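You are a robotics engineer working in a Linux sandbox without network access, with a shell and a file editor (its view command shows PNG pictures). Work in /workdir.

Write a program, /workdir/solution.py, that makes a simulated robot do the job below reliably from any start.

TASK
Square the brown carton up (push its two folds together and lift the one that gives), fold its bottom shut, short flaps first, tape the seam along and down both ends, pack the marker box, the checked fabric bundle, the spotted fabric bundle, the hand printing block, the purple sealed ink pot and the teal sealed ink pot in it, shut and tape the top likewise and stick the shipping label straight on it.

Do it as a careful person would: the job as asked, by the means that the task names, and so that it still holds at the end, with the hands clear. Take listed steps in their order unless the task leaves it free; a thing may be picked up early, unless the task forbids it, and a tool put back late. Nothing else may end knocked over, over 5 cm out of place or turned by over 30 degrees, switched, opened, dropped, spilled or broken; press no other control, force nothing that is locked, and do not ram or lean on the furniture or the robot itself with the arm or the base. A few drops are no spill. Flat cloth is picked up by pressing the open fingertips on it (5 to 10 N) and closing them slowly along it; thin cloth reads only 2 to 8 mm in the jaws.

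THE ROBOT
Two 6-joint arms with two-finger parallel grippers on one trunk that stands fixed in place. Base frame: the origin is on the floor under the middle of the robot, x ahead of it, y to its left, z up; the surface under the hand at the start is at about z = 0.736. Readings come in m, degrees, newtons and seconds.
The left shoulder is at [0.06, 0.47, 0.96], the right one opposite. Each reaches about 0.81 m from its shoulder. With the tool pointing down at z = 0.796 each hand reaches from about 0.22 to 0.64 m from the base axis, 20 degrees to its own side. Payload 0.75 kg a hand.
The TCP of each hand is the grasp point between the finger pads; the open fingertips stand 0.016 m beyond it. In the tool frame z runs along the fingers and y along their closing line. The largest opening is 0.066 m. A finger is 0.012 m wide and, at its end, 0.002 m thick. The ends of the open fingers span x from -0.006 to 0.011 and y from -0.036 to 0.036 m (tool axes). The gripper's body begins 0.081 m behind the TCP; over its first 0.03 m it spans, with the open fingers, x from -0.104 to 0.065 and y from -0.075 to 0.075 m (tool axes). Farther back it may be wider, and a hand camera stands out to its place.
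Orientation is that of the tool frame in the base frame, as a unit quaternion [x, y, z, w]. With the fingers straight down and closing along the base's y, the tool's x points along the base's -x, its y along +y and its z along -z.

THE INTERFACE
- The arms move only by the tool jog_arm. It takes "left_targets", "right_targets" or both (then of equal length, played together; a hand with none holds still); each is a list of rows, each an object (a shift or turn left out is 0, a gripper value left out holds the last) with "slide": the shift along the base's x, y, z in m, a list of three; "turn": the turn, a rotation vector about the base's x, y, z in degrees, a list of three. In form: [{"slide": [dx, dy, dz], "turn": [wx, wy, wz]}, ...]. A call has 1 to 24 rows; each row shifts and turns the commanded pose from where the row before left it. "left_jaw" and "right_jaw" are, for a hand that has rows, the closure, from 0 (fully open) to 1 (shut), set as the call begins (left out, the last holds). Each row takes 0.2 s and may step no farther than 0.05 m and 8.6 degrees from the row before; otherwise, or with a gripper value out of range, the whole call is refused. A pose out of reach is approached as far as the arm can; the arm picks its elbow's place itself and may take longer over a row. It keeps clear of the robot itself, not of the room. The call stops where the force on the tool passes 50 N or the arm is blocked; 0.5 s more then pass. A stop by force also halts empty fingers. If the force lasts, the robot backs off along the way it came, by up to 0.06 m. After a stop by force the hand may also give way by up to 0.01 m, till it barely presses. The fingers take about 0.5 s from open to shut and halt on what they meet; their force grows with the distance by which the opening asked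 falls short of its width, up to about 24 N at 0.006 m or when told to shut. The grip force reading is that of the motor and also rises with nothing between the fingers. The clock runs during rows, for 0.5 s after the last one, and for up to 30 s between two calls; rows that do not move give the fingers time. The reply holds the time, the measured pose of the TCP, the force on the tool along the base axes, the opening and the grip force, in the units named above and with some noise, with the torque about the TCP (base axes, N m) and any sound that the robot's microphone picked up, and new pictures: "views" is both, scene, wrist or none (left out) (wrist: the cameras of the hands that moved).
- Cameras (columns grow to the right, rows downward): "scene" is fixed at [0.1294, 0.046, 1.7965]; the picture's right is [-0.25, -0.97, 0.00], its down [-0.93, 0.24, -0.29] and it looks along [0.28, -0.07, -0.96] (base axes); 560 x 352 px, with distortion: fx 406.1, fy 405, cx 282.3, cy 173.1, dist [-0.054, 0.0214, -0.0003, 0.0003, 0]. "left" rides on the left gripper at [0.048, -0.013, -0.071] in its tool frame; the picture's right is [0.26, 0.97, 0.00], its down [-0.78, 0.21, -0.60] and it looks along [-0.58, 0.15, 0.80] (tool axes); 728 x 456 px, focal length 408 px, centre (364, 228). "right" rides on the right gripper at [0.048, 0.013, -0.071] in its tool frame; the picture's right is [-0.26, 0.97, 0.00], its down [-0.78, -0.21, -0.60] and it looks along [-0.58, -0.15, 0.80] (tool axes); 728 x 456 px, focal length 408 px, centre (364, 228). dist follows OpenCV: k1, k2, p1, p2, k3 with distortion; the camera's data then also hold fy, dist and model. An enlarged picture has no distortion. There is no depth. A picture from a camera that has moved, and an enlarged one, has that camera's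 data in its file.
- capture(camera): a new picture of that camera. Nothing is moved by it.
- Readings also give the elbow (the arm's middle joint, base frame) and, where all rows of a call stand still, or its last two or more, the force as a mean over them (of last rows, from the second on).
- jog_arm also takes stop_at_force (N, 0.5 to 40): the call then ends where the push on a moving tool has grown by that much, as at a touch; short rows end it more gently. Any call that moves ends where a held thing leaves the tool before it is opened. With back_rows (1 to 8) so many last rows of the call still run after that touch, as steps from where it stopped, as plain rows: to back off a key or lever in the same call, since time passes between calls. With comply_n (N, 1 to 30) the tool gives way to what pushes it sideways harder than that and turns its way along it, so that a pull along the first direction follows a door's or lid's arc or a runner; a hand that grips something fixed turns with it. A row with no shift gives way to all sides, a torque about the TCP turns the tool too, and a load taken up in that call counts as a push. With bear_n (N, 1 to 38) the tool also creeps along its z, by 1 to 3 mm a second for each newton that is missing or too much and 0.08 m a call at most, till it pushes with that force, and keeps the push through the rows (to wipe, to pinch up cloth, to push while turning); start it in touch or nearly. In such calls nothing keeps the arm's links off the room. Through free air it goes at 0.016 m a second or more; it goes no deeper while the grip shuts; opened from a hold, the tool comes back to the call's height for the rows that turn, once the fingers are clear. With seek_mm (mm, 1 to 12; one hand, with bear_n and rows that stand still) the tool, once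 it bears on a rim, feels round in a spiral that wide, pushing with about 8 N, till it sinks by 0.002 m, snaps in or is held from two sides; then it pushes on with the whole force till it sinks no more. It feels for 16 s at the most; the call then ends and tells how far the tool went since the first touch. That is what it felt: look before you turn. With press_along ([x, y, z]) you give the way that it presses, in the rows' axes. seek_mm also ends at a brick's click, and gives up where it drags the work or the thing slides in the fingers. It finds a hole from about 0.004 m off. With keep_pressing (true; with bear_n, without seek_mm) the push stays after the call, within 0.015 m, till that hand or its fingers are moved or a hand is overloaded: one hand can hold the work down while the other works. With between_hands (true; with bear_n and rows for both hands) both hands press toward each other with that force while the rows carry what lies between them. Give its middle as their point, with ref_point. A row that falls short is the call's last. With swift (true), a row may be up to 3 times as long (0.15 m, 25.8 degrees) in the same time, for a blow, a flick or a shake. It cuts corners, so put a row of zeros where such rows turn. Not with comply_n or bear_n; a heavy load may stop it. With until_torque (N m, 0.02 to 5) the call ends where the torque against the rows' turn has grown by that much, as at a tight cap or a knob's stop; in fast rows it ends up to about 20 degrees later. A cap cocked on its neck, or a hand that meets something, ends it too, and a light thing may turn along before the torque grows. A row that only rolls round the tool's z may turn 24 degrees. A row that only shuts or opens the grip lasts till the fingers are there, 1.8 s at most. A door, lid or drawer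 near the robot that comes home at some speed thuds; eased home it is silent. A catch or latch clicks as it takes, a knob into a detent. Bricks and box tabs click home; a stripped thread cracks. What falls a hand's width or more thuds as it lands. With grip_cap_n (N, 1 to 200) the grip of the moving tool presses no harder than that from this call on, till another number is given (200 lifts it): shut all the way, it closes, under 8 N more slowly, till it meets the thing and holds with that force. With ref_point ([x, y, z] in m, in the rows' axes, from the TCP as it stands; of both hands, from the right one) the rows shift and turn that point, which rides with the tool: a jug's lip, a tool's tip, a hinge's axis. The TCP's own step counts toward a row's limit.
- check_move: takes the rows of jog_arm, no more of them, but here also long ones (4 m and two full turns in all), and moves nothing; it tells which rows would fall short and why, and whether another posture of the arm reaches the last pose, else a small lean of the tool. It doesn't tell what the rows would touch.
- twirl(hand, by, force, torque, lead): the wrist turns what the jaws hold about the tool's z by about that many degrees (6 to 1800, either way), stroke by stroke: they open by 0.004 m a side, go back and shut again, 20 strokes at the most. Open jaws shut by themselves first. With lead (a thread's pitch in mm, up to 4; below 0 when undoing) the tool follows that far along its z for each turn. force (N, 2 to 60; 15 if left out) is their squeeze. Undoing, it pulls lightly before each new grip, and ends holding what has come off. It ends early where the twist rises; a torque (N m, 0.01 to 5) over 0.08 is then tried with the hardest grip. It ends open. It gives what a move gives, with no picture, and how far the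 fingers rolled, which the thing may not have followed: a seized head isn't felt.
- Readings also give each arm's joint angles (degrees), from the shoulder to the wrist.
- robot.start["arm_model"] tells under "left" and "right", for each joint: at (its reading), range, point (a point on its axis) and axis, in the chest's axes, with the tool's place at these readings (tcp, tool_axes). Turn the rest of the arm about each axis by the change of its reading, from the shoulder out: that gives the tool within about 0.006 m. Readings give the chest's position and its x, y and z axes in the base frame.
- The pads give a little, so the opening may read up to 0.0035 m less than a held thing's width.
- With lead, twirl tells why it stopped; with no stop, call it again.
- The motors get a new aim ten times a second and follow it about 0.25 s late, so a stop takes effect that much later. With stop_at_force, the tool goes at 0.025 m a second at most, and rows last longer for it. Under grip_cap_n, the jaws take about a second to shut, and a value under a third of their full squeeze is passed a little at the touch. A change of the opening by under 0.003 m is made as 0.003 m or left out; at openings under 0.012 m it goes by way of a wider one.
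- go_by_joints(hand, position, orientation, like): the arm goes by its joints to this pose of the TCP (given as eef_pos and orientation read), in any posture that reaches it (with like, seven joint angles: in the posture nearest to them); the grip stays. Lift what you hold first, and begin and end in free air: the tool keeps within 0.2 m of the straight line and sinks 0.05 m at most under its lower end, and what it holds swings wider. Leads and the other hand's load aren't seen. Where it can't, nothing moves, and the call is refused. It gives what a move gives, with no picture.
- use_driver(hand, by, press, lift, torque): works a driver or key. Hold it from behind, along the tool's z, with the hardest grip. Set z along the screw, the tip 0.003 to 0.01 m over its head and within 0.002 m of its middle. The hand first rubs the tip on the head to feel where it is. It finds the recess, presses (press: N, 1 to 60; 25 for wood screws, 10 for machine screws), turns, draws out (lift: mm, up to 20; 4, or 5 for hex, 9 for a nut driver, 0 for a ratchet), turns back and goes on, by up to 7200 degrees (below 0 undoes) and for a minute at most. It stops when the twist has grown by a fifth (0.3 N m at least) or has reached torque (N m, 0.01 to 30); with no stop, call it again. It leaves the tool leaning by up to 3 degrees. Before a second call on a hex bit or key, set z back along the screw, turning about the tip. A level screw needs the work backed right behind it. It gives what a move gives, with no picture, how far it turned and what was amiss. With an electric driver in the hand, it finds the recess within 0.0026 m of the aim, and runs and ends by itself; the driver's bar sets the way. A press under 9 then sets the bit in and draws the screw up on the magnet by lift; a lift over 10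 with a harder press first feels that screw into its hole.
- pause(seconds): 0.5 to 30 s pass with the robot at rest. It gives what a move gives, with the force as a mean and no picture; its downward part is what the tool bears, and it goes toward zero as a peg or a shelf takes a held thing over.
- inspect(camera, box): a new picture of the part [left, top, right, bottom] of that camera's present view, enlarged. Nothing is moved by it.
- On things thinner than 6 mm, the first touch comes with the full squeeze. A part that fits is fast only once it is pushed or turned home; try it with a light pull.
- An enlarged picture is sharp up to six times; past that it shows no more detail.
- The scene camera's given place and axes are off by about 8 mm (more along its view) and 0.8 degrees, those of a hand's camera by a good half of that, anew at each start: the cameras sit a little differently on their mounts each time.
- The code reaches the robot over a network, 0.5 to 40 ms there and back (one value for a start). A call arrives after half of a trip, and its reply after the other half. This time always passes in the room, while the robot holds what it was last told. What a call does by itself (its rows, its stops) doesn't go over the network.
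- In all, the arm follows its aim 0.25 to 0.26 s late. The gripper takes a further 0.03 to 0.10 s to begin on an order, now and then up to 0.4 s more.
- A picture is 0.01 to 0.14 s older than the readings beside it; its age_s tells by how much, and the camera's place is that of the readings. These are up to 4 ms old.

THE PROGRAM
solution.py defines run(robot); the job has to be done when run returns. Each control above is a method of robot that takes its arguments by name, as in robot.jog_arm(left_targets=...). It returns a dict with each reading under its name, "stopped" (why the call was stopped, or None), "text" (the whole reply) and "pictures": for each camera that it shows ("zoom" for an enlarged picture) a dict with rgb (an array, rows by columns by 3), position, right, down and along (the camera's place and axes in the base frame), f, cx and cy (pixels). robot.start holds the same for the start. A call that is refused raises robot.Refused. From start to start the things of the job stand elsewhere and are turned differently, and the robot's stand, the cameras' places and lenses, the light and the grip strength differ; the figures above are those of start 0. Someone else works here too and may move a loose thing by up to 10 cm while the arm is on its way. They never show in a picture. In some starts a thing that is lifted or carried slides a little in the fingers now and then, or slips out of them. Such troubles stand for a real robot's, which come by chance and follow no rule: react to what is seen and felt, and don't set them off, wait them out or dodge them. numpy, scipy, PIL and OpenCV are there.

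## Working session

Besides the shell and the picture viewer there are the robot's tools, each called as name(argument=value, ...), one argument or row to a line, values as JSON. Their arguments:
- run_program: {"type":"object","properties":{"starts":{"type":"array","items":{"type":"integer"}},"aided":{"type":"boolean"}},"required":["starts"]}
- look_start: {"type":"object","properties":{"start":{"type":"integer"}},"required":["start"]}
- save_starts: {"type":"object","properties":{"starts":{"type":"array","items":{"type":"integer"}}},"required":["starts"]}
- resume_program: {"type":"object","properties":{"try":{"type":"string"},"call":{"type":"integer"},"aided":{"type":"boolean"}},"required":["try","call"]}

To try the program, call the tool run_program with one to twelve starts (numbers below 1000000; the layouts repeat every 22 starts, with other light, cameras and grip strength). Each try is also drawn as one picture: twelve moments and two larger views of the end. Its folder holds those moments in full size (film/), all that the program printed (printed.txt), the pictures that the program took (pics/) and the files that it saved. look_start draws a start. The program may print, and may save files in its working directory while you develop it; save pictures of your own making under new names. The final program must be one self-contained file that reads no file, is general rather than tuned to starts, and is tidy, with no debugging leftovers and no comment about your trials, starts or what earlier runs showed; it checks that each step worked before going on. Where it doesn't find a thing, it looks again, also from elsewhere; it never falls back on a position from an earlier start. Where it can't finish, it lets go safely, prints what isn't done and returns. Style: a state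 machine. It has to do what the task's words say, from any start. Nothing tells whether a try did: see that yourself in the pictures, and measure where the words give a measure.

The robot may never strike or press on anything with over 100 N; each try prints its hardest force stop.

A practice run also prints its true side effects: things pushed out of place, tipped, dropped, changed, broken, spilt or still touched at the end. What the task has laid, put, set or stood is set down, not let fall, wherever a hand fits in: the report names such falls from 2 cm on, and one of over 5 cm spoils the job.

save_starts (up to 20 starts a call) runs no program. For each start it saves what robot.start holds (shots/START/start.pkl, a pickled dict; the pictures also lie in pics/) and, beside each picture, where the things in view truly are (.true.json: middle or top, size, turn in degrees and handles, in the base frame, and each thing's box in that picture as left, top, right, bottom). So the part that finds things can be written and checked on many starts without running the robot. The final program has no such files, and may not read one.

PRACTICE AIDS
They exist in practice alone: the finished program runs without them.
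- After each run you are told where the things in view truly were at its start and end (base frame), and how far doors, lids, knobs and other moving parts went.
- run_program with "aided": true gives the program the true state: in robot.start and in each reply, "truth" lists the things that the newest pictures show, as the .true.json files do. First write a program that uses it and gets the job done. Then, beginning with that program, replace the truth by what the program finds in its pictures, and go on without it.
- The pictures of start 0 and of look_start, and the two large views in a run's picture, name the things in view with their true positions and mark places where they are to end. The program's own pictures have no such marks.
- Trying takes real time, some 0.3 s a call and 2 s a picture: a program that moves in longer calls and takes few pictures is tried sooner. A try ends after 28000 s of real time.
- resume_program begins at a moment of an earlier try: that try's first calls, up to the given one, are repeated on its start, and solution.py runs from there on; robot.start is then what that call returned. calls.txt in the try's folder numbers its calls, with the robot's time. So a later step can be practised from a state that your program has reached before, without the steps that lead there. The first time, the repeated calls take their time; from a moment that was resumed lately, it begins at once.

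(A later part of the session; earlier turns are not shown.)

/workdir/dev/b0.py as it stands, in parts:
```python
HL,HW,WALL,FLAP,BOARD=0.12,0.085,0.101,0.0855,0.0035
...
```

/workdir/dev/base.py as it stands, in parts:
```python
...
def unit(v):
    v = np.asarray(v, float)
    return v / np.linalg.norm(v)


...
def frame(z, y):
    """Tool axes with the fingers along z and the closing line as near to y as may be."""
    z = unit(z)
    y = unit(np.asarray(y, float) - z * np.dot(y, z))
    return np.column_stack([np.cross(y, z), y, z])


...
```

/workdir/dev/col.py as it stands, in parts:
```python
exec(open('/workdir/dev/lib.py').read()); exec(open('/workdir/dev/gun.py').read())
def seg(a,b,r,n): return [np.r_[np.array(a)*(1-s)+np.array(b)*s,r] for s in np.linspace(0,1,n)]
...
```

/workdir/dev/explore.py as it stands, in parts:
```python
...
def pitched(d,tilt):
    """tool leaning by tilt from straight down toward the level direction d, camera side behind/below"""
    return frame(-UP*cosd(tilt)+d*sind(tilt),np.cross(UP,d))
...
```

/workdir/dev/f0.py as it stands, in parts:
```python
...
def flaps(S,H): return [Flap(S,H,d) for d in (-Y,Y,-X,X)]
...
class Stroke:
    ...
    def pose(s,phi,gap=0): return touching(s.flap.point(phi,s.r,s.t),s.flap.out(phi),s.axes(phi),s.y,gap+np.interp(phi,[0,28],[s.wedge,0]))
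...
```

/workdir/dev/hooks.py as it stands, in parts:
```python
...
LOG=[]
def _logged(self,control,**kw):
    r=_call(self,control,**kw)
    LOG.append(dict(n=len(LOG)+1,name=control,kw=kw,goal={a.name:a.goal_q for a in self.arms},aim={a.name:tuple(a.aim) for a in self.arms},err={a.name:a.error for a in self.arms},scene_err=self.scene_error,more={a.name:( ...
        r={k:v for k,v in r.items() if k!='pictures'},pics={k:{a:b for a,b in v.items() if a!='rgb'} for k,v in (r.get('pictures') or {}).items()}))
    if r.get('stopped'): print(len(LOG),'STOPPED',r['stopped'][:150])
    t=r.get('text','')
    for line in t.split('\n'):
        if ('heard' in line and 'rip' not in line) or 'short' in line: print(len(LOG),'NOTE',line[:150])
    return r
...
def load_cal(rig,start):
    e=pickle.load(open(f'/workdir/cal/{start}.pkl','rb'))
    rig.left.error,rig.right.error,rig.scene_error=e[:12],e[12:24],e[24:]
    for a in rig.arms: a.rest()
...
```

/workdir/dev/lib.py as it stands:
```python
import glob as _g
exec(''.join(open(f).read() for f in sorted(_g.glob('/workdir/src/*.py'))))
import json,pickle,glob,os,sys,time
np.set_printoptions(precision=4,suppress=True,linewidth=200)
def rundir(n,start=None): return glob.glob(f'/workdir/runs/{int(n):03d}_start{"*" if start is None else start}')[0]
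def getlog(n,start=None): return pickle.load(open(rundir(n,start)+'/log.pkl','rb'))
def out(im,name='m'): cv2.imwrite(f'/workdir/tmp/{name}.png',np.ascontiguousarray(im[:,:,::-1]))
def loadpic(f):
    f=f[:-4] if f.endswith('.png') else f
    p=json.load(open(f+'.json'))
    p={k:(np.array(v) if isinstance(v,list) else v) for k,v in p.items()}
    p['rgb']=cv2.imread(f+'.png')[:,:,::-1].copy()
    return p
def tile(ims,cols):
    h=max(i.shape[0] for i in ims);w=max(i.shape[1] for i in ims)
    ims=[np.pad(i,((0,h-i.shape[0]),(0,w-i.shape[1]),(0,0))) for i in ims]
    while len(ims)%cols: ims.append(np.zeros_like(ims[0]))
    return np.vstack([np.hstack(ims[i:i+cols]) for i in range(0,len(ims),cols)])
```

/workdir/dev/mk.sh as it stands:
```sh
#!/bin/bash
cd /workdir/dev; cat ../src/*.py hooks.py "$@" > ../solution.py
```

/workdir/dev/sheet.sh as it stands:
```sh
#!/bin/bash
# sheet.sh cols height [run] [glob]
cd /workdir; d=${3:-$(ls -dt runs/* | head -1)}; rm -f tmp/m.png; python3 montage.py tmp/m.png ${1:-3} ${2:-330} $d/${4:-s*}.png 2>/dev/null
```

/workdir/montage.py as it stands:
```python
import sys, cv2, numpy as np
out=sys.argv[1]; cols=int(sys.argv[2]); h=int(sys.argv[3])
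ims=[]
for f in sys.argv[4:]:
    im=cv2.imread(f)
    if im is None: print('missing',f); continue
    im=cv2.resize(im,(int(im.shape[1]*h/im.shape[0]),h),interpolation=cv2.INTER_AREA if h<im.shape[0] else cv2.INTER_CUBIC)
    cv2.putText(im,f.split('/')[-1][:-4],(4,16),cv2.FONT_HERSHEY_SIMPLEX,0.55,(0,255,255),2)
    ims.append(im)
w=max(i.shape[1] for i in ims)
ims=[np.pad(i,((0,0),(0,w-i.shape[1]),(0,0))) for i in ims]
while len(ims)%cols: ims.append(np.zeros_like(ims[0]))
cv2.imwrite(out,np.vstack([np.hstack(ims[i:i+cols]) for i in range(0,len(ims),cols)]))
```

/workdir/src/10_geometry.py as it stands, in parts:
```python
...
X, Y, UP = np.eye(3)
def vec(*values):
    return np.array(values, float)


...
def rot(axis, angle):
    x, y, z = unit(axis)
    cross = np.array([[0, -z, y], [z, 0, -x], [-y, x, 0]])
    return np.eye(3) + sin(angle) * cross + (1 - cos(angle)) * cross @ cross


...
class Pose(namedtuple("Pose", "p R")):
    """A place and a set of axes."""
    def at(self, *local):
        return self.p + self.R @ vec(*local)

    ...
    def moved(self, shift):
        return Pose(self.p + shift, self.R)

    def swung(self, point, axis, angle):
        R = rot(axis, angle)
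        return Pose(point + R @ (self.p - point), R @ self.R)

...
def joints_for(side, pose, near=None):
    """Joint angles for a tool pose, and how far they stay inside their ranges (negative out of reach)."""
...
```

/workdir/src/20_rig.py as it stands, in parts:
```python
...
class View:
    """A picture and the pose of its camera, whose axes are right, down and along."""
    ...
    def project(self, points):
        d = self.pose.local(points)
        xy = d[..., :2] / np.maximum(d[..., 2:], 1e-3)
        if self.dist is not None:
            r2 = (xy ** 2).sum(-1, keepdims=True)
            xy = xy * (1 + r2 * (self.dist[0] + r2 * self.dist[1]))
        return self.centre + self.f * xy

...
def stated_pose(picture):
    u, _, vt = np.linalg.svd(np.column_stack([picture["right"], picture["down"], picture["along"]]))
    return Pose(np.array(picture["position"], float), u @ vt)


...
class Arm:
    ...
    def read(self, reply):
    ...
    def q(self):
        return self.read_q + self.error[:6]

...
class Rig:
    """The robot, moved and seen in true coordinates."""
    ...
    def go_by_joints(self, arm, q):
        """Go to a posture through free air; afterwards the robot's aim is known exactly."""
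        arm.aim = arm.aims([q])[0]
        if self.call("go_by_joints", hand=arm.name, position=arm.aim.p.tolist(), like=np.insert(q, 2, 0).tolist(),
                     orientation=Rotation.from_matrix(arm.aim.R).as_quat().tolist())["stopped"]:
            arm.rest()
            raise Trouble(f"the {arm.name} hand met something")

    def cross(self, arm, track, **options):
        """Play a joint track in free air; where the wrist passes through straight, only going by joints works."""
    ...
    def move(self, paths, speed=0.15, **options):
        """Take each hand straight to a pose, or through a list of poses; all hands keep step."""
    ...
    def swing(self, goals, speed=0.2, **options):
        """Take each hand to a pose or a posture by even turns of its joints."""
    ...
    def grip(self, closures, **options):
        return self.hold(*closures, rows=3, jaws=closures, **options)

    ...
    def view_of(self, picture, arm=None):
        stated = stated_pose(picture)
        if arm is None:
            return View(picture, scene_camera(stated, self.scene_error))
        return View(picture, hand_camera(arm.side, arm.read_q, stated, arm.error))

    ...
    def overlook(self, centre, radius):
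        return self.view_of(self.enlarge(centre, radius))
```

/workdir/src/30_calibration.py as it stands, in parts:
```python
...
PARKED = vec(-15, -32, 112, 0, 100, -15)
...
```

resume_program(
  try="064_start0",
  call=224,
  aided=true,
)

```text
start 0: the program ran to its end; ended at 304 s after 37 calls; force stops 0; side effects: kit carton back bottom is still touched; kit gun is still touched; picture: runs/065_start0/film.png
truly, at the start (base frame, m): brown carton middle [0.433, 0.046, 0.738], turned -90.0 degrees; marker box middle [0.609, 0.271, 0.746], turned -94.0 degrees; brown carton inside top [0.388, 0.047, 0.824], turned -90.0 degrees; checked fabric bundle middle [0.354, 0.337, 0.752], turned -85.0 degrees; spotted fabric bundle middle [0.499, 0.336, 0.752], turned -85.0 degrees; hand printing block middle [0.509, 0.236, 0.757], turned -82.0 degrees; sealed ink pot middle [0.329, 0.237, 0.756], turned -70.0 degrees; sealed ink pot middle [0.419, 0.237, 0.756], turned -70.0 degrees; shipping label middle [0.425, -0.494, 0.811], turned -90.0 degrees; brown carton back bottom flap middle [0.338, -0.123, 0.747], turned to 0.0 degrees (shut 90.0, open 0.0); brown carton front bottom flap middle [0.339, 0.047, 0.738], turned to 0.0 degrees (shut 90.0, open 0.0); brown carton left bottom flap middle [0.343, 0.082, 0.744], turned to 0.0 degrees (shut 90.0, open 0.0); brown carton back wall middle [0.432, -0.123, 0.747], turned to 178.0 degrees (shut 90.0, open 0.0); tissue paper pack middle [0.555, 0.531, 0.751], turned -88.0 degrees; brown carton left wall middle [0.433, 0.082, 0.744], turned to 2.0 degrees (shut 90.0, open 0.0); brown carton back top flap middle [0.526, -0.124, 0.747], turned to 0.0 degrees (shut 90.0, open 0.0)
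truly, at the end (base frame, m): brown carton middle [0.314, -0.131, 0.872], turned -79.0 degrees; marker box middle [0.609, 0.271, 0.746], turned -94.0 degrees; brown carton inside top [0.399, -0.115, 0.917], turned -79.0 degrees; checked fabric bundle middle [0.354, 0.337, 0.752], turned -85.0 degrees; spotted fabric bundle middle [0.499, 0.336, 0.752], turned -85.0 degrees; hand printing block middle [0.509, 0.236, 0.757], turned -82.0 degrees; sealed ink pot middle [0.329, 0.237, 0.756], turned -70.0 degrees; sealed ink pot middle [0.419, 0.237, 0.756], turned -70.0 degrees; shipping label middle [0.425, -0.494, 0.811], turned -90.0 degrees; red tape gun middle [0.308, 0.083, 0.992], turned -40.0 degrees; brown carton left bottom flap middle [0.385, -0.036, 0.919], turned to 89.9 degrees (shut 90.0, open 0.0); brown carton back bottom flap middle [0.442, -0.104, 0.923], turned to 90.2 degrees (shut 90.0, open 0.0); brown carton left wall middle [0.376, 0.006, 0.872], turned to 90.8 degrees (shut 90.0, open 0.0); brown carton back wall middle [0.484, -0.096, 0.872], turned to 89.2 degrees (shut 90.0, open 0.0); brown carton front bottom flap middle [0.356, -0.123, 0.923], turned to 90.2 degrees (shut 90.0, open 0.0); brown carton left top flap middle [0.376, 0.007, 0.782], turned to -1.3 degrees (shut 90.0, open 0.0)
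truly, parts that move: brown carton back bottom flap turns from 90 (shut) to 0 (open) degrees: 0 at the start, 0 to 90.3 on the way, 90.2 at the end; brown carton front bottom flap turns from 90 (shut) to 0 (open) degrees: 0 at the start, 0 to 90.3 on the way, 90.2 at the end; brown carton left bottom flap turns from 90 (shut) to 0 (open) degrees: 0 at the start, 0 to 90 on the way, 89.9 at the end; brown carton back wall turns from 90 (shut) to 0 (open) degrees: 178 at the start, 89.2 to 178 on the way, 89.2 at the end; brown carton left wall turns from 90 (shut) to 0 (open) degrees: 2 at the start, 2 to 90.8 on the way, 90.8 at the end; brown carton back top flap turns from 90 (shut) to 0 (open) degrees: 0 at the start, 0 to 0 on the way, 0 at the end; brown carton right bottom flap turns from 90 (shut) to 0 (open) degrees: 90 at the start, 90 to 90 on the way, 90 at the end; brown carton left top flap turns from 90 (shut) to 0 (open) degrees: -1.3 at the start, -1.3 to -1.3 on the way, -1.3 at the end
[ 0.405  -0.1124  0.736 ] 11.0 90.7
236 y roller [ 3.4 25.9 12.5] lean -7.5 op 21.9 q2 98 F [-5. -7. -2.] roll Nm -0.13 rip
237 y roller [ 3.7 46.  12.1] lean -7.6 op 21.9 q2 95 F [-5. -8.  0.] roll Nm -0.20 rip
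238 y roller [ 2.8 66.4 12. ] lean -7.5 op 21.9 q2 92 F [-5. -7. -1.] roll Nm -0.18 rip
239 y roller [ 3.1 85.2 12. ] lean -7.5 op 21.9 q2 89 F [-6. -8. -1.] roll Nm -0.17 rip
240 y roller [  3.3 105.7  11.9] lean -7.6 op 21.9 q2 84 F [-6. -9. -1.] roll Nm -0.18 rip
244 corner th 90.7 [0.314, -0.131, 0.872] -79.0 90 lb=90 bb=90 fb=90 lt=-1
    box [-6.  0.] 0
249 z -0.011 f 8.5 roller [ -3.  149.2 -16.6] lean 46.5 op 22.1 q2 65 F [-4. -5. -4.] roll Nm -0.93 
254 z -0.03 f 8.5 roller [  0.1 148.8 -35.9] lean 47.0 op 22.1 q2 66 F [-4. -7. -3.] roll Nm -0.78 
259 z -0.05 f 8.5 roller [  0.7 148.3 -55.2] lean 47.2 op 22.1 q2 68 F [-1.  1. -2.] roll Nm -0.77 
260 far th 90.8 [0.314, -0.131, 0.872] -79.0 90 lb=90 bb=90 fb=90 lt=-1
    box [-6.  0.] 0
   gun err [-1. -4.  1.] -40.0 89 ['red tape gun']
```

```bash
cd /workdir/dev && ./sheet.sh 3 330
```

```text
(no output)
```

View /workdir/tmp/m.png

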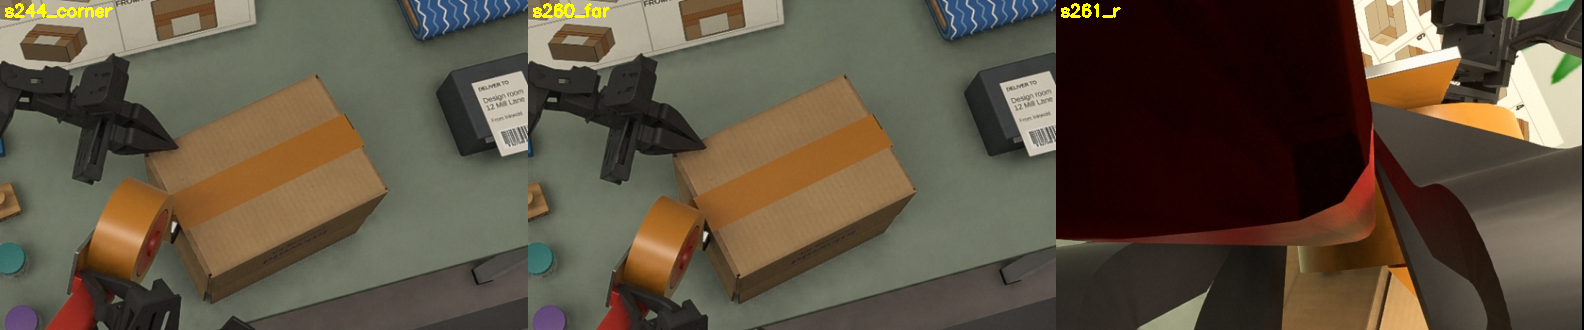

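```bash
cd /workdir && cat > /tmp/g.py <<'EOF'
exec(open('/workdir/dev/lib.py').read())
ims=[]
for s in range(20):
    st=pickle.load(open(f'/workdir/shots/{s}/start.pkl','rb')); p=st['pictures']['scene']; v=View(p,stated_pose(p))
    ys,xs=np.meshgrid(np.arange(0.6,-0.7,-0.0033),np.arange(0.85,0.15,-0.0033))
    px=v.project(np.stack([xs,ys,0*xs+0.76],-1)).astype(np.float32)
    im=cv2.remap(v.rgb,px[...,0],px[...,1],cv2.INTER_LINEAR); im=np.clip(im*(200/np.percentile(im,99)),0,255).astype(np.uint8)
    def P(x,y): return int((0.6-y)/0.0033),int((0.85-x)/0.0033)
    for S,c in ((Pose(vec(0.39,-0.1,0),rot(UP,12)),(255,255,0)),(Pose(vec(0.44,-0.06,0),rot(UP,50)),(0,255,255))):
        cv2.polylines(im,[np.array([P(*S.at(a*0.0885,b*0.1235,0)[:2]) for a,b in ((1,1),(1,-1),(-1,-1),(-1,1))])],True,c)
    cv2.putText(im,str(s),(5,200),0,0.6,(255,255,0),2); ims.append(im)
out(tile(ims,4))
EOF
python3 /tmp/g.py
```

```text
(no output)
```

View /workdir/tmp/m.png

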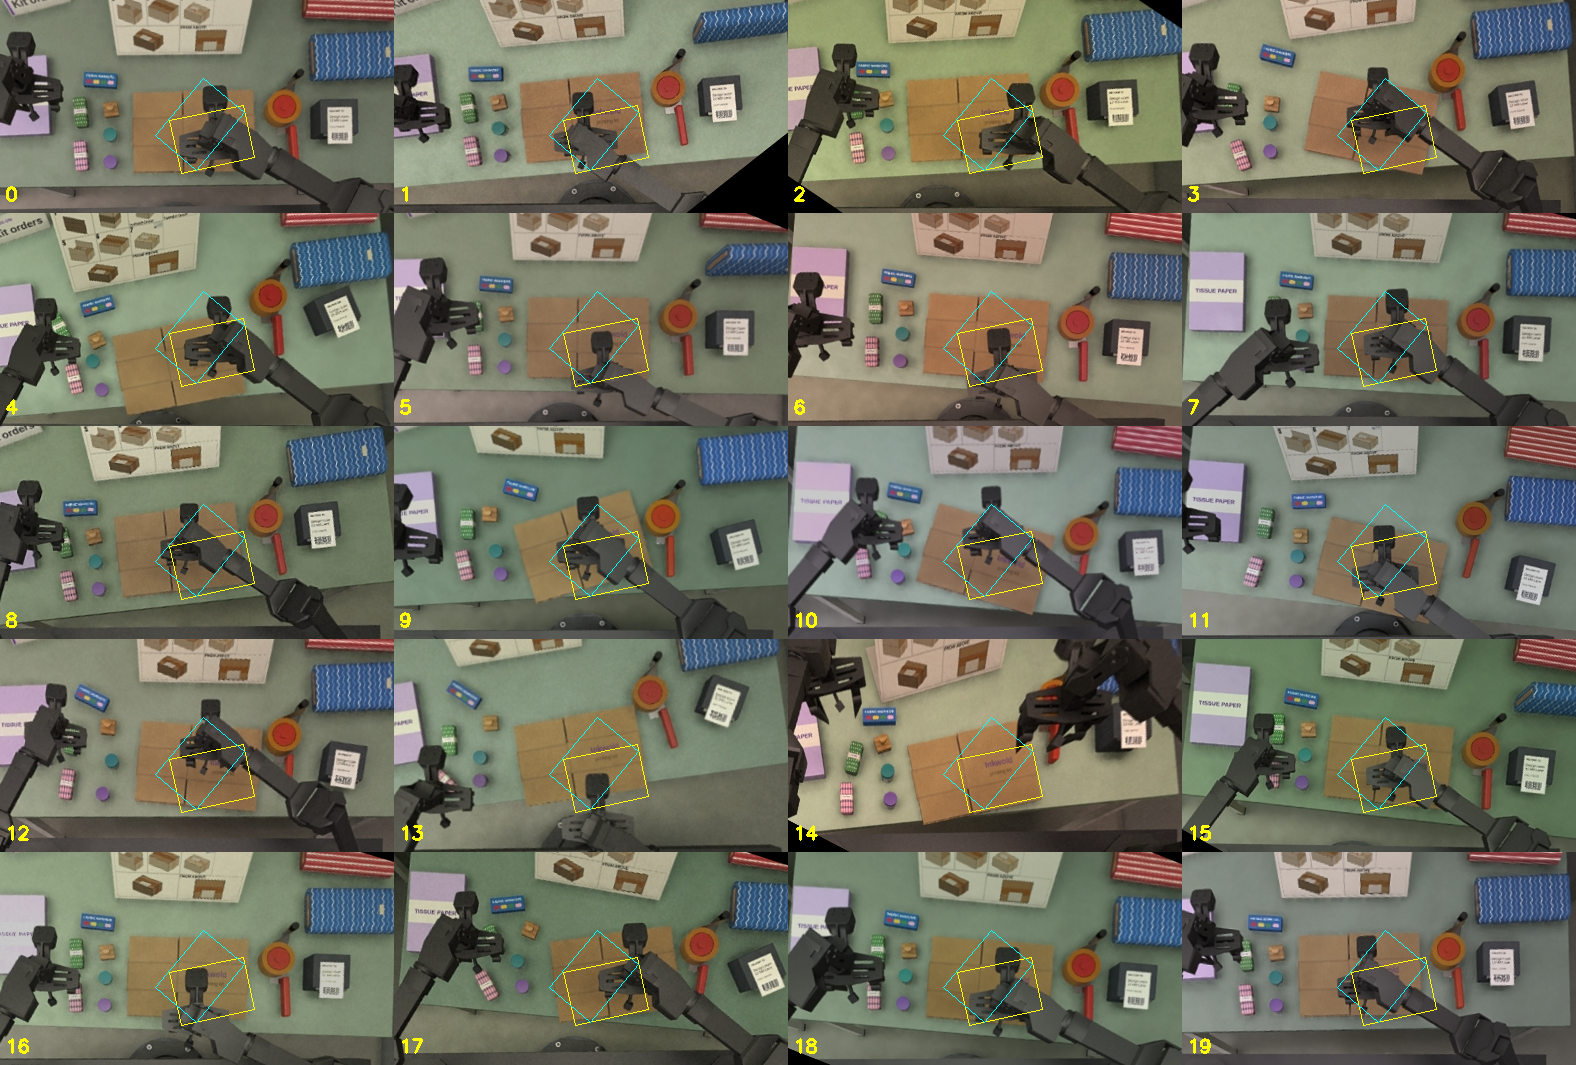

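```bash
cd /workdir/dev && awk '/^def main/,0' ../runs/047_start0/solution.py | tail -n +7; cut -c1-130 ../runs/047_start0/printed.txt | grep -v '^ *box'; echo; cut -c1-130 ../runs/048_start0/printed.txt| grep -v '^ *box' | head -12; ./sheet.sh 4 240 runs/047_start0
```

```text
    sl=Stroke(L,lf,0.057,0.034,lambda p:rot(lf.out(p),10)@pitched(lf.inward,46))
    bend(rig,[sl],(56,70,84),None,R); see('first')
    R.relax(); L.relax(); rig.move({L:[sl.pose(60),sl.pose(30),sl.pose(10)],R:[R.goal]*3},speed=0.06); rig.settle(R); see('off')
    S,th=true_tube(table); lf,rf,bf,ff=flaps(S,H); lf=Flap(end_frames(S,th)[0],H,-Y); rf=Flap(end_frames(S,th)[1],H,Y)
    sl=Stroke(L,lf,0.052,HW+BOARD/2-0.026,lambda p:pitched(-S.R@Y,52),y=-0.026)
    rig.move({L:[L.goal.moved(S.R@Y*0.03),sl.pose(0,0.015)]},jaws={L:0.24}); rig.move({L:[sl.pose(15),sl.pose(35)]},speed=0.06)
    k=STR[0]; STR[0]=0.7; bend(rig,[sl],(55,72,88),None,R); STR[0]=k
    R.relax(); L.relax(-UP*3); rig.hold(L,R); see('again')
    rig.grip({L:1}); show(rig,'pinch',L); see('pinch')
    rig.grip({R:0.3}); rig.move({R:[R.goal.moved(S.R@vec(0,-0.035,0.06)),R.goal.moved(S.R@vec(-0.03,-0.1,0.07))]},speed=0.08)
    sr=Stroke(R,rf,0.068,0.025,lambda p:pitched(S.R@Y,55))
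    P=sr.pose(0,0.02); rig.swing({R:P.moved(UP*0.05)},jaws={R:1}); rig.move({R:[P,sr.pose(0,0.003)]},speed=0.08)
    bend(rig,[sr],(15,30,45),None,L); see('second')
    bend(rig,[sr],(60,75,89),None,L); L.relax(); rig.hold(L); see('both'); P=L.goal
    for a in (42,):
        rig.move({L:[P.swung(bf.hinge,bf.axis,b) for b in (a/2,a)]},speed=0.04); see(a); show(rig,'lev',L)
    wsnap(rig,'r',R)
96 56 1.30 [13.  3.  1.] [12. -9. -0.]
97 70 1.52 [ 7.  1. -6.] [ 8. -7.  0.]
98 84 1.44 [-3. -1. -9.] [ 8. -7. -0.]
99 first th 90.1 [0.316, -0.135, 0.872] -78.0 90 lb=95 bb=0 rb=-1 fb=-0
104 off th 89.7 [0.31, -0.129, 0.873] -76.0 90 bb=2 lb=47 rb=-1 fb=-0
107 55 0.70 [ 1.  1. -6.] [ 1.  1. -1.]
108 72 0.58 [ 2.  2. -5.] [ 2. -1. -0.]
109 88 0.50 [ 0. -1. -0.] [ 2. -2. -1.]
111 again th 89.1 [0.312, -0.13, 0.872] -76.0 90 bb=2 lb=88 rb=-1 fb=-0
112 pinch l [ 0.459 -0.011  0.94 ] e [ 0.1 -0.5 -0.5] [ 0.4 -0.5 -0.1] F [-4.  3.  1.] op 2.9
113 pinch th 88.4 [0.312, -0.127, 0.872] -76.0 90 bb=1 lb=84 rb=-1 bt=0
119 15 1.17 [-1. -2.  0.] [-1. -1. -0.]
120 30 1.24 [-1.  1. -1.] [-0. -1.  0.]
121 45 1.18 [-0. -1. -2.] [-0. -1.  0.]
122 second th 87.7 [0.31, -0.124, 0.873] -77.0 90 rb=47 bb=-1 lb=83 fb=-0
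123 60 1.14 [ 1. -2. -4.] [ 0. -1.  0.]
124 75 1.02 [ 1. -5. -2.] [-0. -1. -0.]
125 89 0.97 [ 4. -6.  2.] [ 1. -0. -1.]
127 both th 87.7 [0.31, -0.124, 0.872] -77.0 90 rb=86 bb=-1 lb=83 fb=-0
Traceback (most recent call last):
  File "solution.py", line 660, in run
    try: main(robot)
         ~~~~^^^^^^^
  File "solution.py", line 772, in main
    rig.move({L:[P.swung(bf.hinge,bf.axis,b) for b in (a/2,a)]},speed=0.04); see(a); show(rig,'lev',L)
    ~~~~~~~~^^^^^^^^^^^^^^^^^^^^^^^^^^^^^^^^^^^^^^^^^^^^^^^^^^^^^^^^^^^^^^^
  File "solution.py", line 402, in move
    raise Trouble(f"the {arm.name} hand cannot reach {np.round(pose.p, 2)}")
<run_path>.Trouble: the left hand cannot reach [ 0.45 -0.01  0.94]

[ 0.3943 -0.1086  0.736 ] 14.0 89.6
[ 59.636    5.0969 113.3415  45.476   18.0287 -54.5025]
110 55 0.70 [ 1.  1. -6.] [2. 4. 1.]
111 72 0.53 [ 2.  1. -4.] [3. 3. 2.]
112 88 0.50 [ 1. -0. -0.] [3. 2. 1.]
114 again th 90.6 [0.312, -0.132, 0.873] -77.0 90 bb=1 fb=-0 lb=90 rb=-1
[ 62.5016  20.7399  99.3821  44.9189  14.9127 -53.1085]
115 pinch l [ 0.291 -0.053  0.941] e [ 0.2 -0.6 -0.1] [-0.2  0.1 -0.1] F [ 2. -3.  2.] op 2.7
116 pinch th 91.3 [0.312, -0.132, 0.872] -77.0 90 bb=1 fb=-0 lb=83 rb=-1
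122 15 1.25 [-1. -1.  0.] [-1. -1.  0.]
123 30 1.25 [ 0. -0. -1.] [-1. -2.  2.]
124 45 1.19 [-1. -0. -2.] [-1. -2.  2.]
```

View /workdir/tmp/m.png

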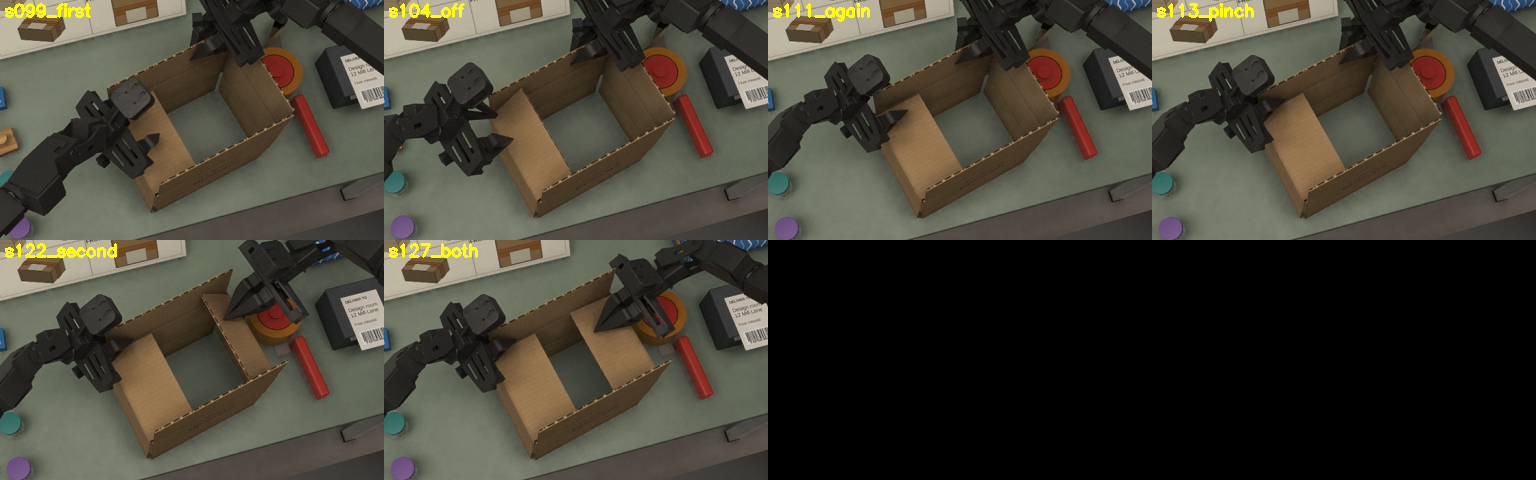

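```bash
cd /workdir && cat > /tmp/chk.py <<'EOF'
exec(open('/workdir/dev/lib.py').read())
for f in ('b0','f0','gun','t0'): exec(open(f'/workdir/dev/{f}.py').read())
np.set_printoptions(precision=0)
def J(side,P): q,m=joints_for(side,P); return f'{q[2]:4.0f}{q[3]:5.0f}{q[4]:4.0f}|'
for H in (WALL+FLAP,0.1045):
  for pitch in (42,52,60):
    for x,y,yaw in ((0.40,-0.1,10),(0.42,-0.08,30),(0.43,-0.06,48),(0.47,-0.06,48)):
        S=Pose(vec(x,y,0.736),rot(UP,yaw)); lf,rf,bf,ff=flaps(S,H)
        sl=Stroke(L:=None,lf,0.052,HW+BOARD/2-0.026,lambda p:pitched(-S.R@Y,pitch),y=-0.026)
        P=sl.pose(88); W=P.swung(bf.hinge,bf.axis,20)
        print('%.2f'%H,pitch,x,yaw,*[J(1,sl.pose(a)) for a in (0,45,88)],*[J(1,P.swung(bf.hinge,bf.axis,a)) for a in (20,42)],J(1,W.moved(-W.R[:,2]*0.09)))
EOF
python3 /tmp/chk.py
```

```text
0.19 42 0.4 10   78   37  49|   68   34  49|   66   35  47|   79   20  26|   90  -58   9|   92   21  29|
0.19 42 0.42 30   98   24  31|   89   21  32|   86   22  29|   91  -25  22|   94  -75  30|  101  -23  27|
0.19 42 0.43 48  108  -15  26|   99  -13  26|   97  -14  22|   95  -50  34|   92  -70  50|  102  -46  42|
0.19 42 0.47 48  102   -7  26|   92   -6  28|   90   -7  24|   89  -45  33|   87  -69  47|   97  -42  40|
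0.19 52 0.4 10   86   55  42|   78   53  41|   76   55  38|   86   58  20|   95  157   7|  101   58  23|
0.19 52 0.42 30  107   51  19|   98   47  19|   96   53  16|   99  -47   5|  102 -108  22|  113  -35   8|
0.19 52 0.43 48  116  -43  12|  108  -39  11|  106  -54   8|  104  -78  25|  102  -88  42|  115  -69  31|
0.19 52 0.47 48  110  -23  10|  102  -19  11|   99  -26   8|   98  -72  22|   96  -88  39|  110  -67  27|
0.19 60 0.4 10   92   73  41|   84   71  38|   82   75  36|   90   90  23|   97  141  19|  106   89  28|
0.19 60 0.42 30  112   94  17|  104   92  15|  101  104  15|  104  177   9|  107 -143  23|  121  176   8|
0.19 60 0.43 48  122 -119  11|  114 -121  10|  112 -138  12|  110 -110  24|  108 -107  40|  123  -99  28|
0.19 60 0.47 48  116 -130   6|  108 -126   5|  105 -148   7|  104 -110  20|  103 -109  36|  119 -102  24|
0.10 42 0.4 10   85   46  39|   75   42  40|   72   43  38|   84   34  16|   92 -129  10|   99   36  17|
0.10 42 0.42 30  105   39  19|   95   33  20|   91   36  18|   95  -49  12|   97  -96  29|  108  -44  15|
0.10 42 0.43 48  115  -32  12|  105  -26  13|  102  -32  10|   99  -68  27|   95  -80  47|  109  -61  33|
0.10 42 0.47 48  109  -15  12|   98  -12  15|   95  -13  12|   93  -62  26|   89  -79  44|  104  -58  31|
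0.10 52 0.4 10   92   69  37|   83   66  35|   80   68  33|   89   92  17|   96  171  18|  106   93  20|
0.10 52 0.42 30  112   98  15|  103   90  13|   99  100  13|  102 -155   9|  103 -131  28|  119 -150  10|
0.10 52 0.43 48  122 -131  11|  113 -127   9|  109 -140  11|  107 -105  25|  103 -101  43|  120  -96  29|
0.10 52 0.47 48  116 -141   6|  106 -128   5|  102 -146   6|  101 -103  21|   98 -102  40|  116  -97  25|
0.10 60 0.4 10   96   87  39|   88   86  36|   84   89  35|   92  114  26|   98  155  28|  110  114  30|
0.10 60 0.42 30  117  132  23|  108  131  20|  103  136  21|  106  179  21|  107 -154  33|  125  179  24|
0.10 60 0.43 48  126 -156  23|  118 -156  21|  114 -160  23|  111 -131  31|  108 -119  45|  127 -124  34|
0.10 60 0.47 48  121 -166  19|  111 -166  17|  107 -168  19|  106 -134  27|  103 -122  41|  123 -129  30|
```

```bash
cd /workdir/dev && cat > m1.py <<'EOF'

def main(robot):
    rig=Rig(robot); load_cal(rig,0); L,R=rig.arms
    for a in rig.arms: rig.go_by_joints(a,PARKED)
    eye=rig.view_of(rig.scene_picture).pose.p; p=vec(0.42,-0.05,0.93); d=unit(p+Y*0.09-eye); z=unit(-Y+d*(Y@d))
    def shot(name,ax):
        v=rig.overlook(L.pose.at(0,0,-0.1),0.13)
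        a,b=np.meshgrid(np.arange(0.03,-0.26,-0.0004),np.arange(-0.12,0.1,0.0004)); P=L.pose
        px=v.project(P.p+a[...,None]*P.R[:,2]+b[...,None]*P.R[:,ax]).astype(np.float32)
        im=cv2.remap(v.rgb,px[...,0],px[...,1],cv2.INTER_LINEAR); im=(255*(im/255.)**0.55).astype(np.uint8)
        im[::50,::2]=(255,255,0); im[::2,35::50]=(255,255,0); im[300]=(255,0,0); im[:,35]=(255,0,0)
        cv2.imwrite(f's{len(LOG):03d}_{name}.png',im[:,:,::-1])
    A=frame(z,np.cross(z,d))
    rig.swing({L:Pose(p,A)},jaws={L:0}); shot('x0',1); rig.grip({L:0.33}); shot('x33',1)
    rig.move({L:Pose(p,A@rot(UP,90))}); shot('y',0)
    rig.move({L:Pose(p,A@rot(UP,179))},jaws={L:1}); shot('x1',1)
EOF
./mk.sh m1.py
```

```text
(no output)
```

run_program(
  starts=[0],
  aided=true,
)

```text
start 0: the program crashed; ended at 12 s after 7 calls; force stops 0; side effects: none; picture: runs/066_start0/film.png
truly, at the start (base frame, m): brown carton middle [0.433, 0.046, 0.738], turned -90.0 degrees; marker box middle [0.609, 0.271, 0.746], turned -94.0 degrees; brown carton inside top [0.388, 0.047, 0.824], turned -90.0 degrees; checked fabric bundle middle [0.354, 0.337, 0.752], turned -85.0 degrees; spotted fabric bundle middle [0.499, 0.336, 0.752], turned -85.0 degrees; hand printing block middle [0.509, 0.236, 0.757], turned -82.0 degrees; sealed ink pot middle [0.329, 0.237, 0.756], turned -70.0 degrees; sealed ink pot middle [0.419, 0.237, 0.756], turned -70.0 degrees; shipping label middle [0.425, -0.494, 0.811], turned -90.0 degrees; brown carton back bottom flap middle [0.338, -0.123, 0.747], turned to 0.0 degrees (shut 90.0, open 0.0); brown carton front bottom flap middle [0.339, 0.047, 0.738], turned to 0.0 degrees (shut 90.0, open 0.0); brown carton left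 bottom flap middle [0.343, 0.082, 0.744], turned to 0.0 degrees (shut 90.0, open 0.0); brown carton back wall middle [0.432, -0.123, 0.747], turned to 178.0 degrees (shut 90.0, open 0.0); tissue paper pack middle [0.555, 0.531, 0.751], turned -88.0 degrees; brown carton left wall middle [0.433, 0.082, 0.744], turned to 2.0 degrees (shut 90.0, open 0.0); brown carton back top flap middle [0.526, -0.124, 0.747], turned to 0.0 degrees (shut 90.0, open 0.0)
truly, at the end (base frame, m): brown carton middle [0.433, 0.046, 0.738], turned -90.0 degrees; marker box middle [0.609, 0.271, 0.746], turned -94.0 degrees; brown carton inside top [0.388, 0.047, 0.824], turned -90.0 degrees; checked fabric bundle middle [0.354, 0.337, 0.752], turned -85.0 degrees; spotted fabric bundle middle [0.499, 0.336, 0.752], turned -85.0 degrees; hand printing block middle [0.509, 0.236, 0.757], turned -82.0 degrees; sealed ink pot middle [0.329, 0.237, 0.756], turned -70.0 degrees; sealed ink pot middle [0.419, 0.237, 0.756], turned -70.0 degrees; shipping label middle [0.425, -0.494, 0.811], turned -90.0 degrees; brown carton back wall middle [0.432, -0.123, 0.747], turned to 178.0 degrees (shut 90.0, open 0.0); brown carton back bottom flap middle [0.338, -0.123, 0.747], turned to 0.0 degrees (shut 90.0, open 0.0); brown carton right wall middle [0.432, -0.159, 0.741], turned to 2.0 degrees (shut 90.0, open 0.0); brown carton back top flap middle [0.526, -0.124, 0.747], turned to 0.0 degrees (shut 90.0, open 0.0); brown carton left wall middle [0.433, 0.082, 0.744], turned to 2.0 degrees (shut 90.0, open 0.0); brown carton right bottom flap middle [0.342, -0.158, 0.741], turned to -0.0 degrees (shut 90.0, open 0.0); brown carton front bottom flap middle [0.339, 0.047, 0.738], turned to 0.0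 degrees (shut 90.0, open 0.0)
truly, parts that move: brown carton back bottom flap turns from 90 (shut) to 0 (open) degrees: 0 at the start, 0 to 0 on the way, 0 at the end; brown carton front bottom flap turns from 90 (shut) to 0 (open) degrees: 0 at the start, 0 to 0 on the way, 0 at the end; brown carton left bottom flap turns from 90 (shut) to 0 (open) degrees: 0 at the start, 0 to 0 on the way, 0 at the end; brown carton back wall turns from 90 (shut) to 0 (open) degrees: 178 at the start, 178 to 178 on the way, 178 at the end; brown carton left wall turns from 90 (shut) to 0 (open) degrees: 2 at the start, 2 to 2 on the way, 2 at the end; brown carton back top flap turns from 90 (shut) to 0 (open) degrees: 0 at the start, 0 to 0 on the way, 0 at the end; brown carton front top flap turns from 90 (shut) to 0 (open) degrees: 0 at the start, 0 to 0 on the way, 0 at the end; brown carton left top flap turns from 90 (shut) to 0 (open) degrees: 0 at the start, 0 to 0 on the way, 0 at the end
Traceback (most recent call last):
  File "solution.py", line 661, in run
    try: main(robot)
         ~~~~^^^^^^^
  File "solution.py", line 677, in main
    rig.move({L:Pose(p,A@rot(UP,90))}); shot('y',0)
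    ~~~~~~~~^^^^^^^^^^^^^^^^^^^^^^^^^^
  File "solution.py", line 402, in move
    raise Trouble(f"the {arm.name} hand cannot reach {np.round(pose.p, 2)}")
<run_path>.Trouble: the left hand cannot reach [ 0.42 -0.05  0.93]
```

```bash
cd /workdir/dev && ./sheet.sh 2 550
```

```text
(no output)
```

View /workdir/tmp/m.png

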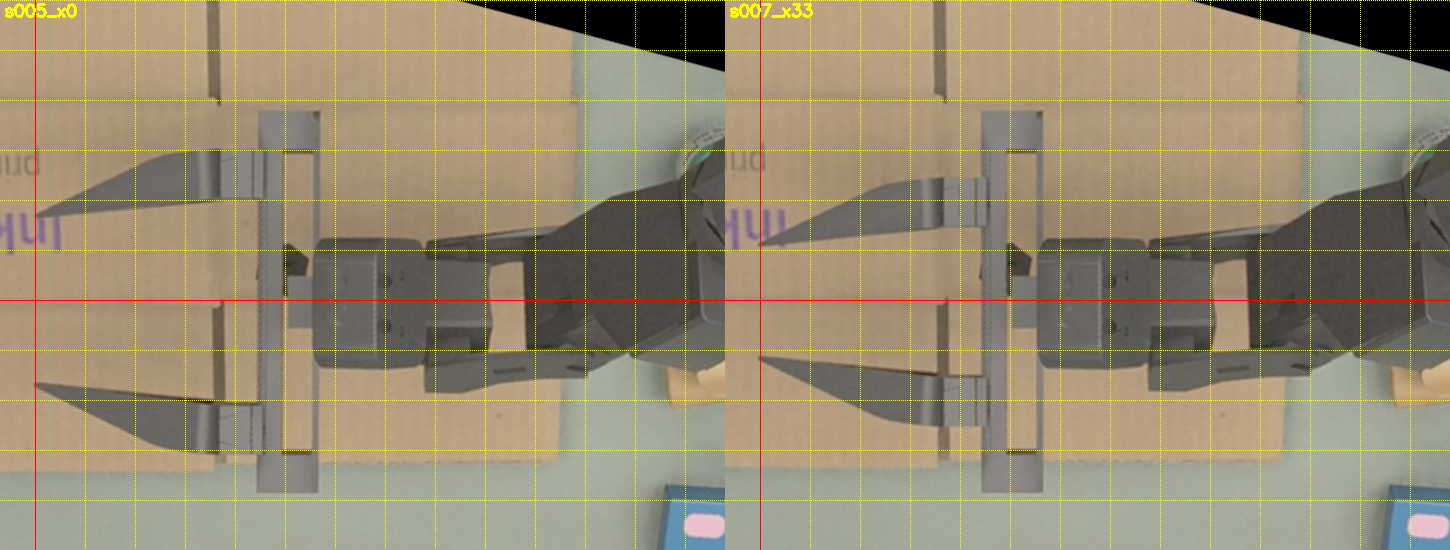

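```bash
cd /workdir/dev && sed -i 's/rot(UP,90)/rot(UP,-90)/; s/rot(UP,179)/rot(UP,-179)/; s/ shot(.x0.,1); rig.grip({L:0.33}); shot(.x33.,1)//' m1.py && ./mk.sh m1.py
```

```text
(no output)
```

run_program(
  starts=[0],
  aided=true,
)

```text
start 0: the program ran to its end; ended at 17 s after 8 calls; force stops 0; side effects: none; picture: runs/067_start0/film.png
truly, at the start (base frame, m): brown carton middle [0.433, 0.046, 0.738], turned -90.0 degrees; marker box middle [0.609, 0.271, 0.746], turned -94.0 degrees; brown carton inside top [0.388, 0.047, 0.824], turned -90.0 degrees; checked fabric bundle middle [0.354, 0.337, 0.752], turned -85.0 degrees; spotted fabric bundle middle [0.499, 0.336, 0.752], turned -85.0 degrees; hand printing block middle [0.509, 0.236, 0.757], turned -82.0 degrees; sealed ink pot middle [0.329, 0.237, 0.756], turned -70.0 degrees; sealed ink pot middle [0.419, 0.237, 0.756], turned -70.0 degrees; shipping label middle [0.425, -0.494, 0.811], turned -90.0 degrees; brown carton back bottom flap middle [0.338, -0.123, 0.747], turned to 0.0 degrees (shut 90.0, open 0.0); brown carton front bottom flap middle [0.339, 0.047, 0.738], turned to 0.0 degrees (shut 90.0, open 0.0); brown carton left bottom flap middle [0.343, 0.082, 0.744], turned to 0.0 degrees (shut 90.0, open 0.0); brown carton back wall middle [0.432, -0.123, 0.747], turned to 178.0 degrees (shut 90.0, open 0.0); tissue paper pack middle [0.555, 0.531, 0.751], turned -88.0 degrees; brown carton left wall middle [0.433, 0.082, 0.744], turned to 2.0 degrees (shut 90.0, open 0.0); brown carton back top flap middle [0.526, -0.124, 0.747], turned to 0.0 degrees (shut 90.0, open 0.0)
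truly, at the end (base frame, m): brown carton middle [0.433, 0.046, 0.738], turned -90.0 degrees; marker box middle [0.609, 0.271, 0.746], turned -94.0 degrees; brown carton inside top [0.388, 0.047, 0.824], turned -90.0 degrees; checked fabric bundle middle [0.354, 0.337, 0.752], turned -85.0 degrees; spotted fabric bundle middle [0.499, 0.336, 0.752], turned -85.0 degrees; hand printing block middle [0.509, 0.236, 0.757], turned -82.0 degrees; sealed ink pot middle [0.329, 0.237, 0.756], turned -70.0 degrees; sealed ink pot middle [0.419, 0.237, 0.756], turned -70.0 degrees; shipping label middle [0.425, -0.494, 0.811], turned -90.0 degrees; brown carton back wall middle [0.432, -0.123, 0.747], turned to 178.0 degrees (shut 90.0, open 0.0); brown carton back bottom flap middle [0.338, -0.123, 0.747], turned to 0.0 degrees (shut 90.0, open 0.0); brown carton right wall middle [0.432, -0.159, 0.741], turned to 2.0 degrees (shut 90.0, open 0.0); brown carton back top flap middle [0.526, -0.124, 0.747], turned to 0.0 degrees (shut 90.0, open 0.0); brown carton left wall middle [0.433, 0.082, 0.744], turned to 2.0 degrees (shut 90.0, open 0.0); brown carton right bottom flap middle [0.342, -0.158, 0.741], turned to -0.0 degrees (shut 90.0, open 0.0); brown carton front bottom flap middle [0.339, 0.047, 0.738], turned to 0.0 degrees (shut 90.0, open 0.0)
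truly, parts that move: brown carton back bottom flap turns from 90 (shut) to 0 (open) degrees: 0 at the start, 0 to 0 on the way, 0 at the end; brown carton front bottom flap turns from 90 (shut) to 0 (open) degrees: 0 at the start, 0 to 0 on the way, 0 at the end; brown carton left bottom flap turns from 90 (shut) to 0 (open) degrees: 0 at the start, 0 to 0 on the way, 0 at the end; brown carton back wall turns from 90 (shut) to 0 (open) degrees: 178 at the start, 178 to 178 on the way, 178 at the end; brown carton left wall turns from 90 (shut) to 0 (open) degrees: 2 at the start, 2 to 2 on the way, 2 at the end; brown carton back top flap turns from 90 (shut) to 0 (open) degrees: 0 at the start, 0 to 0 on the way, 0 at the end; brown carton front top flap turns from 90 (shut) to 0 (open) degrees: 0 at the start, 0 to 0 on the way, 0 at the end; brown carton left top flap turns from 90 (shut) to 0 (open) degrees: 0 at the start, 0 to 0 on the way, 0 at the end
```

```bash
cd /workdir/dev && ./sheet.sh 2 550
```

```text
(no output)
```

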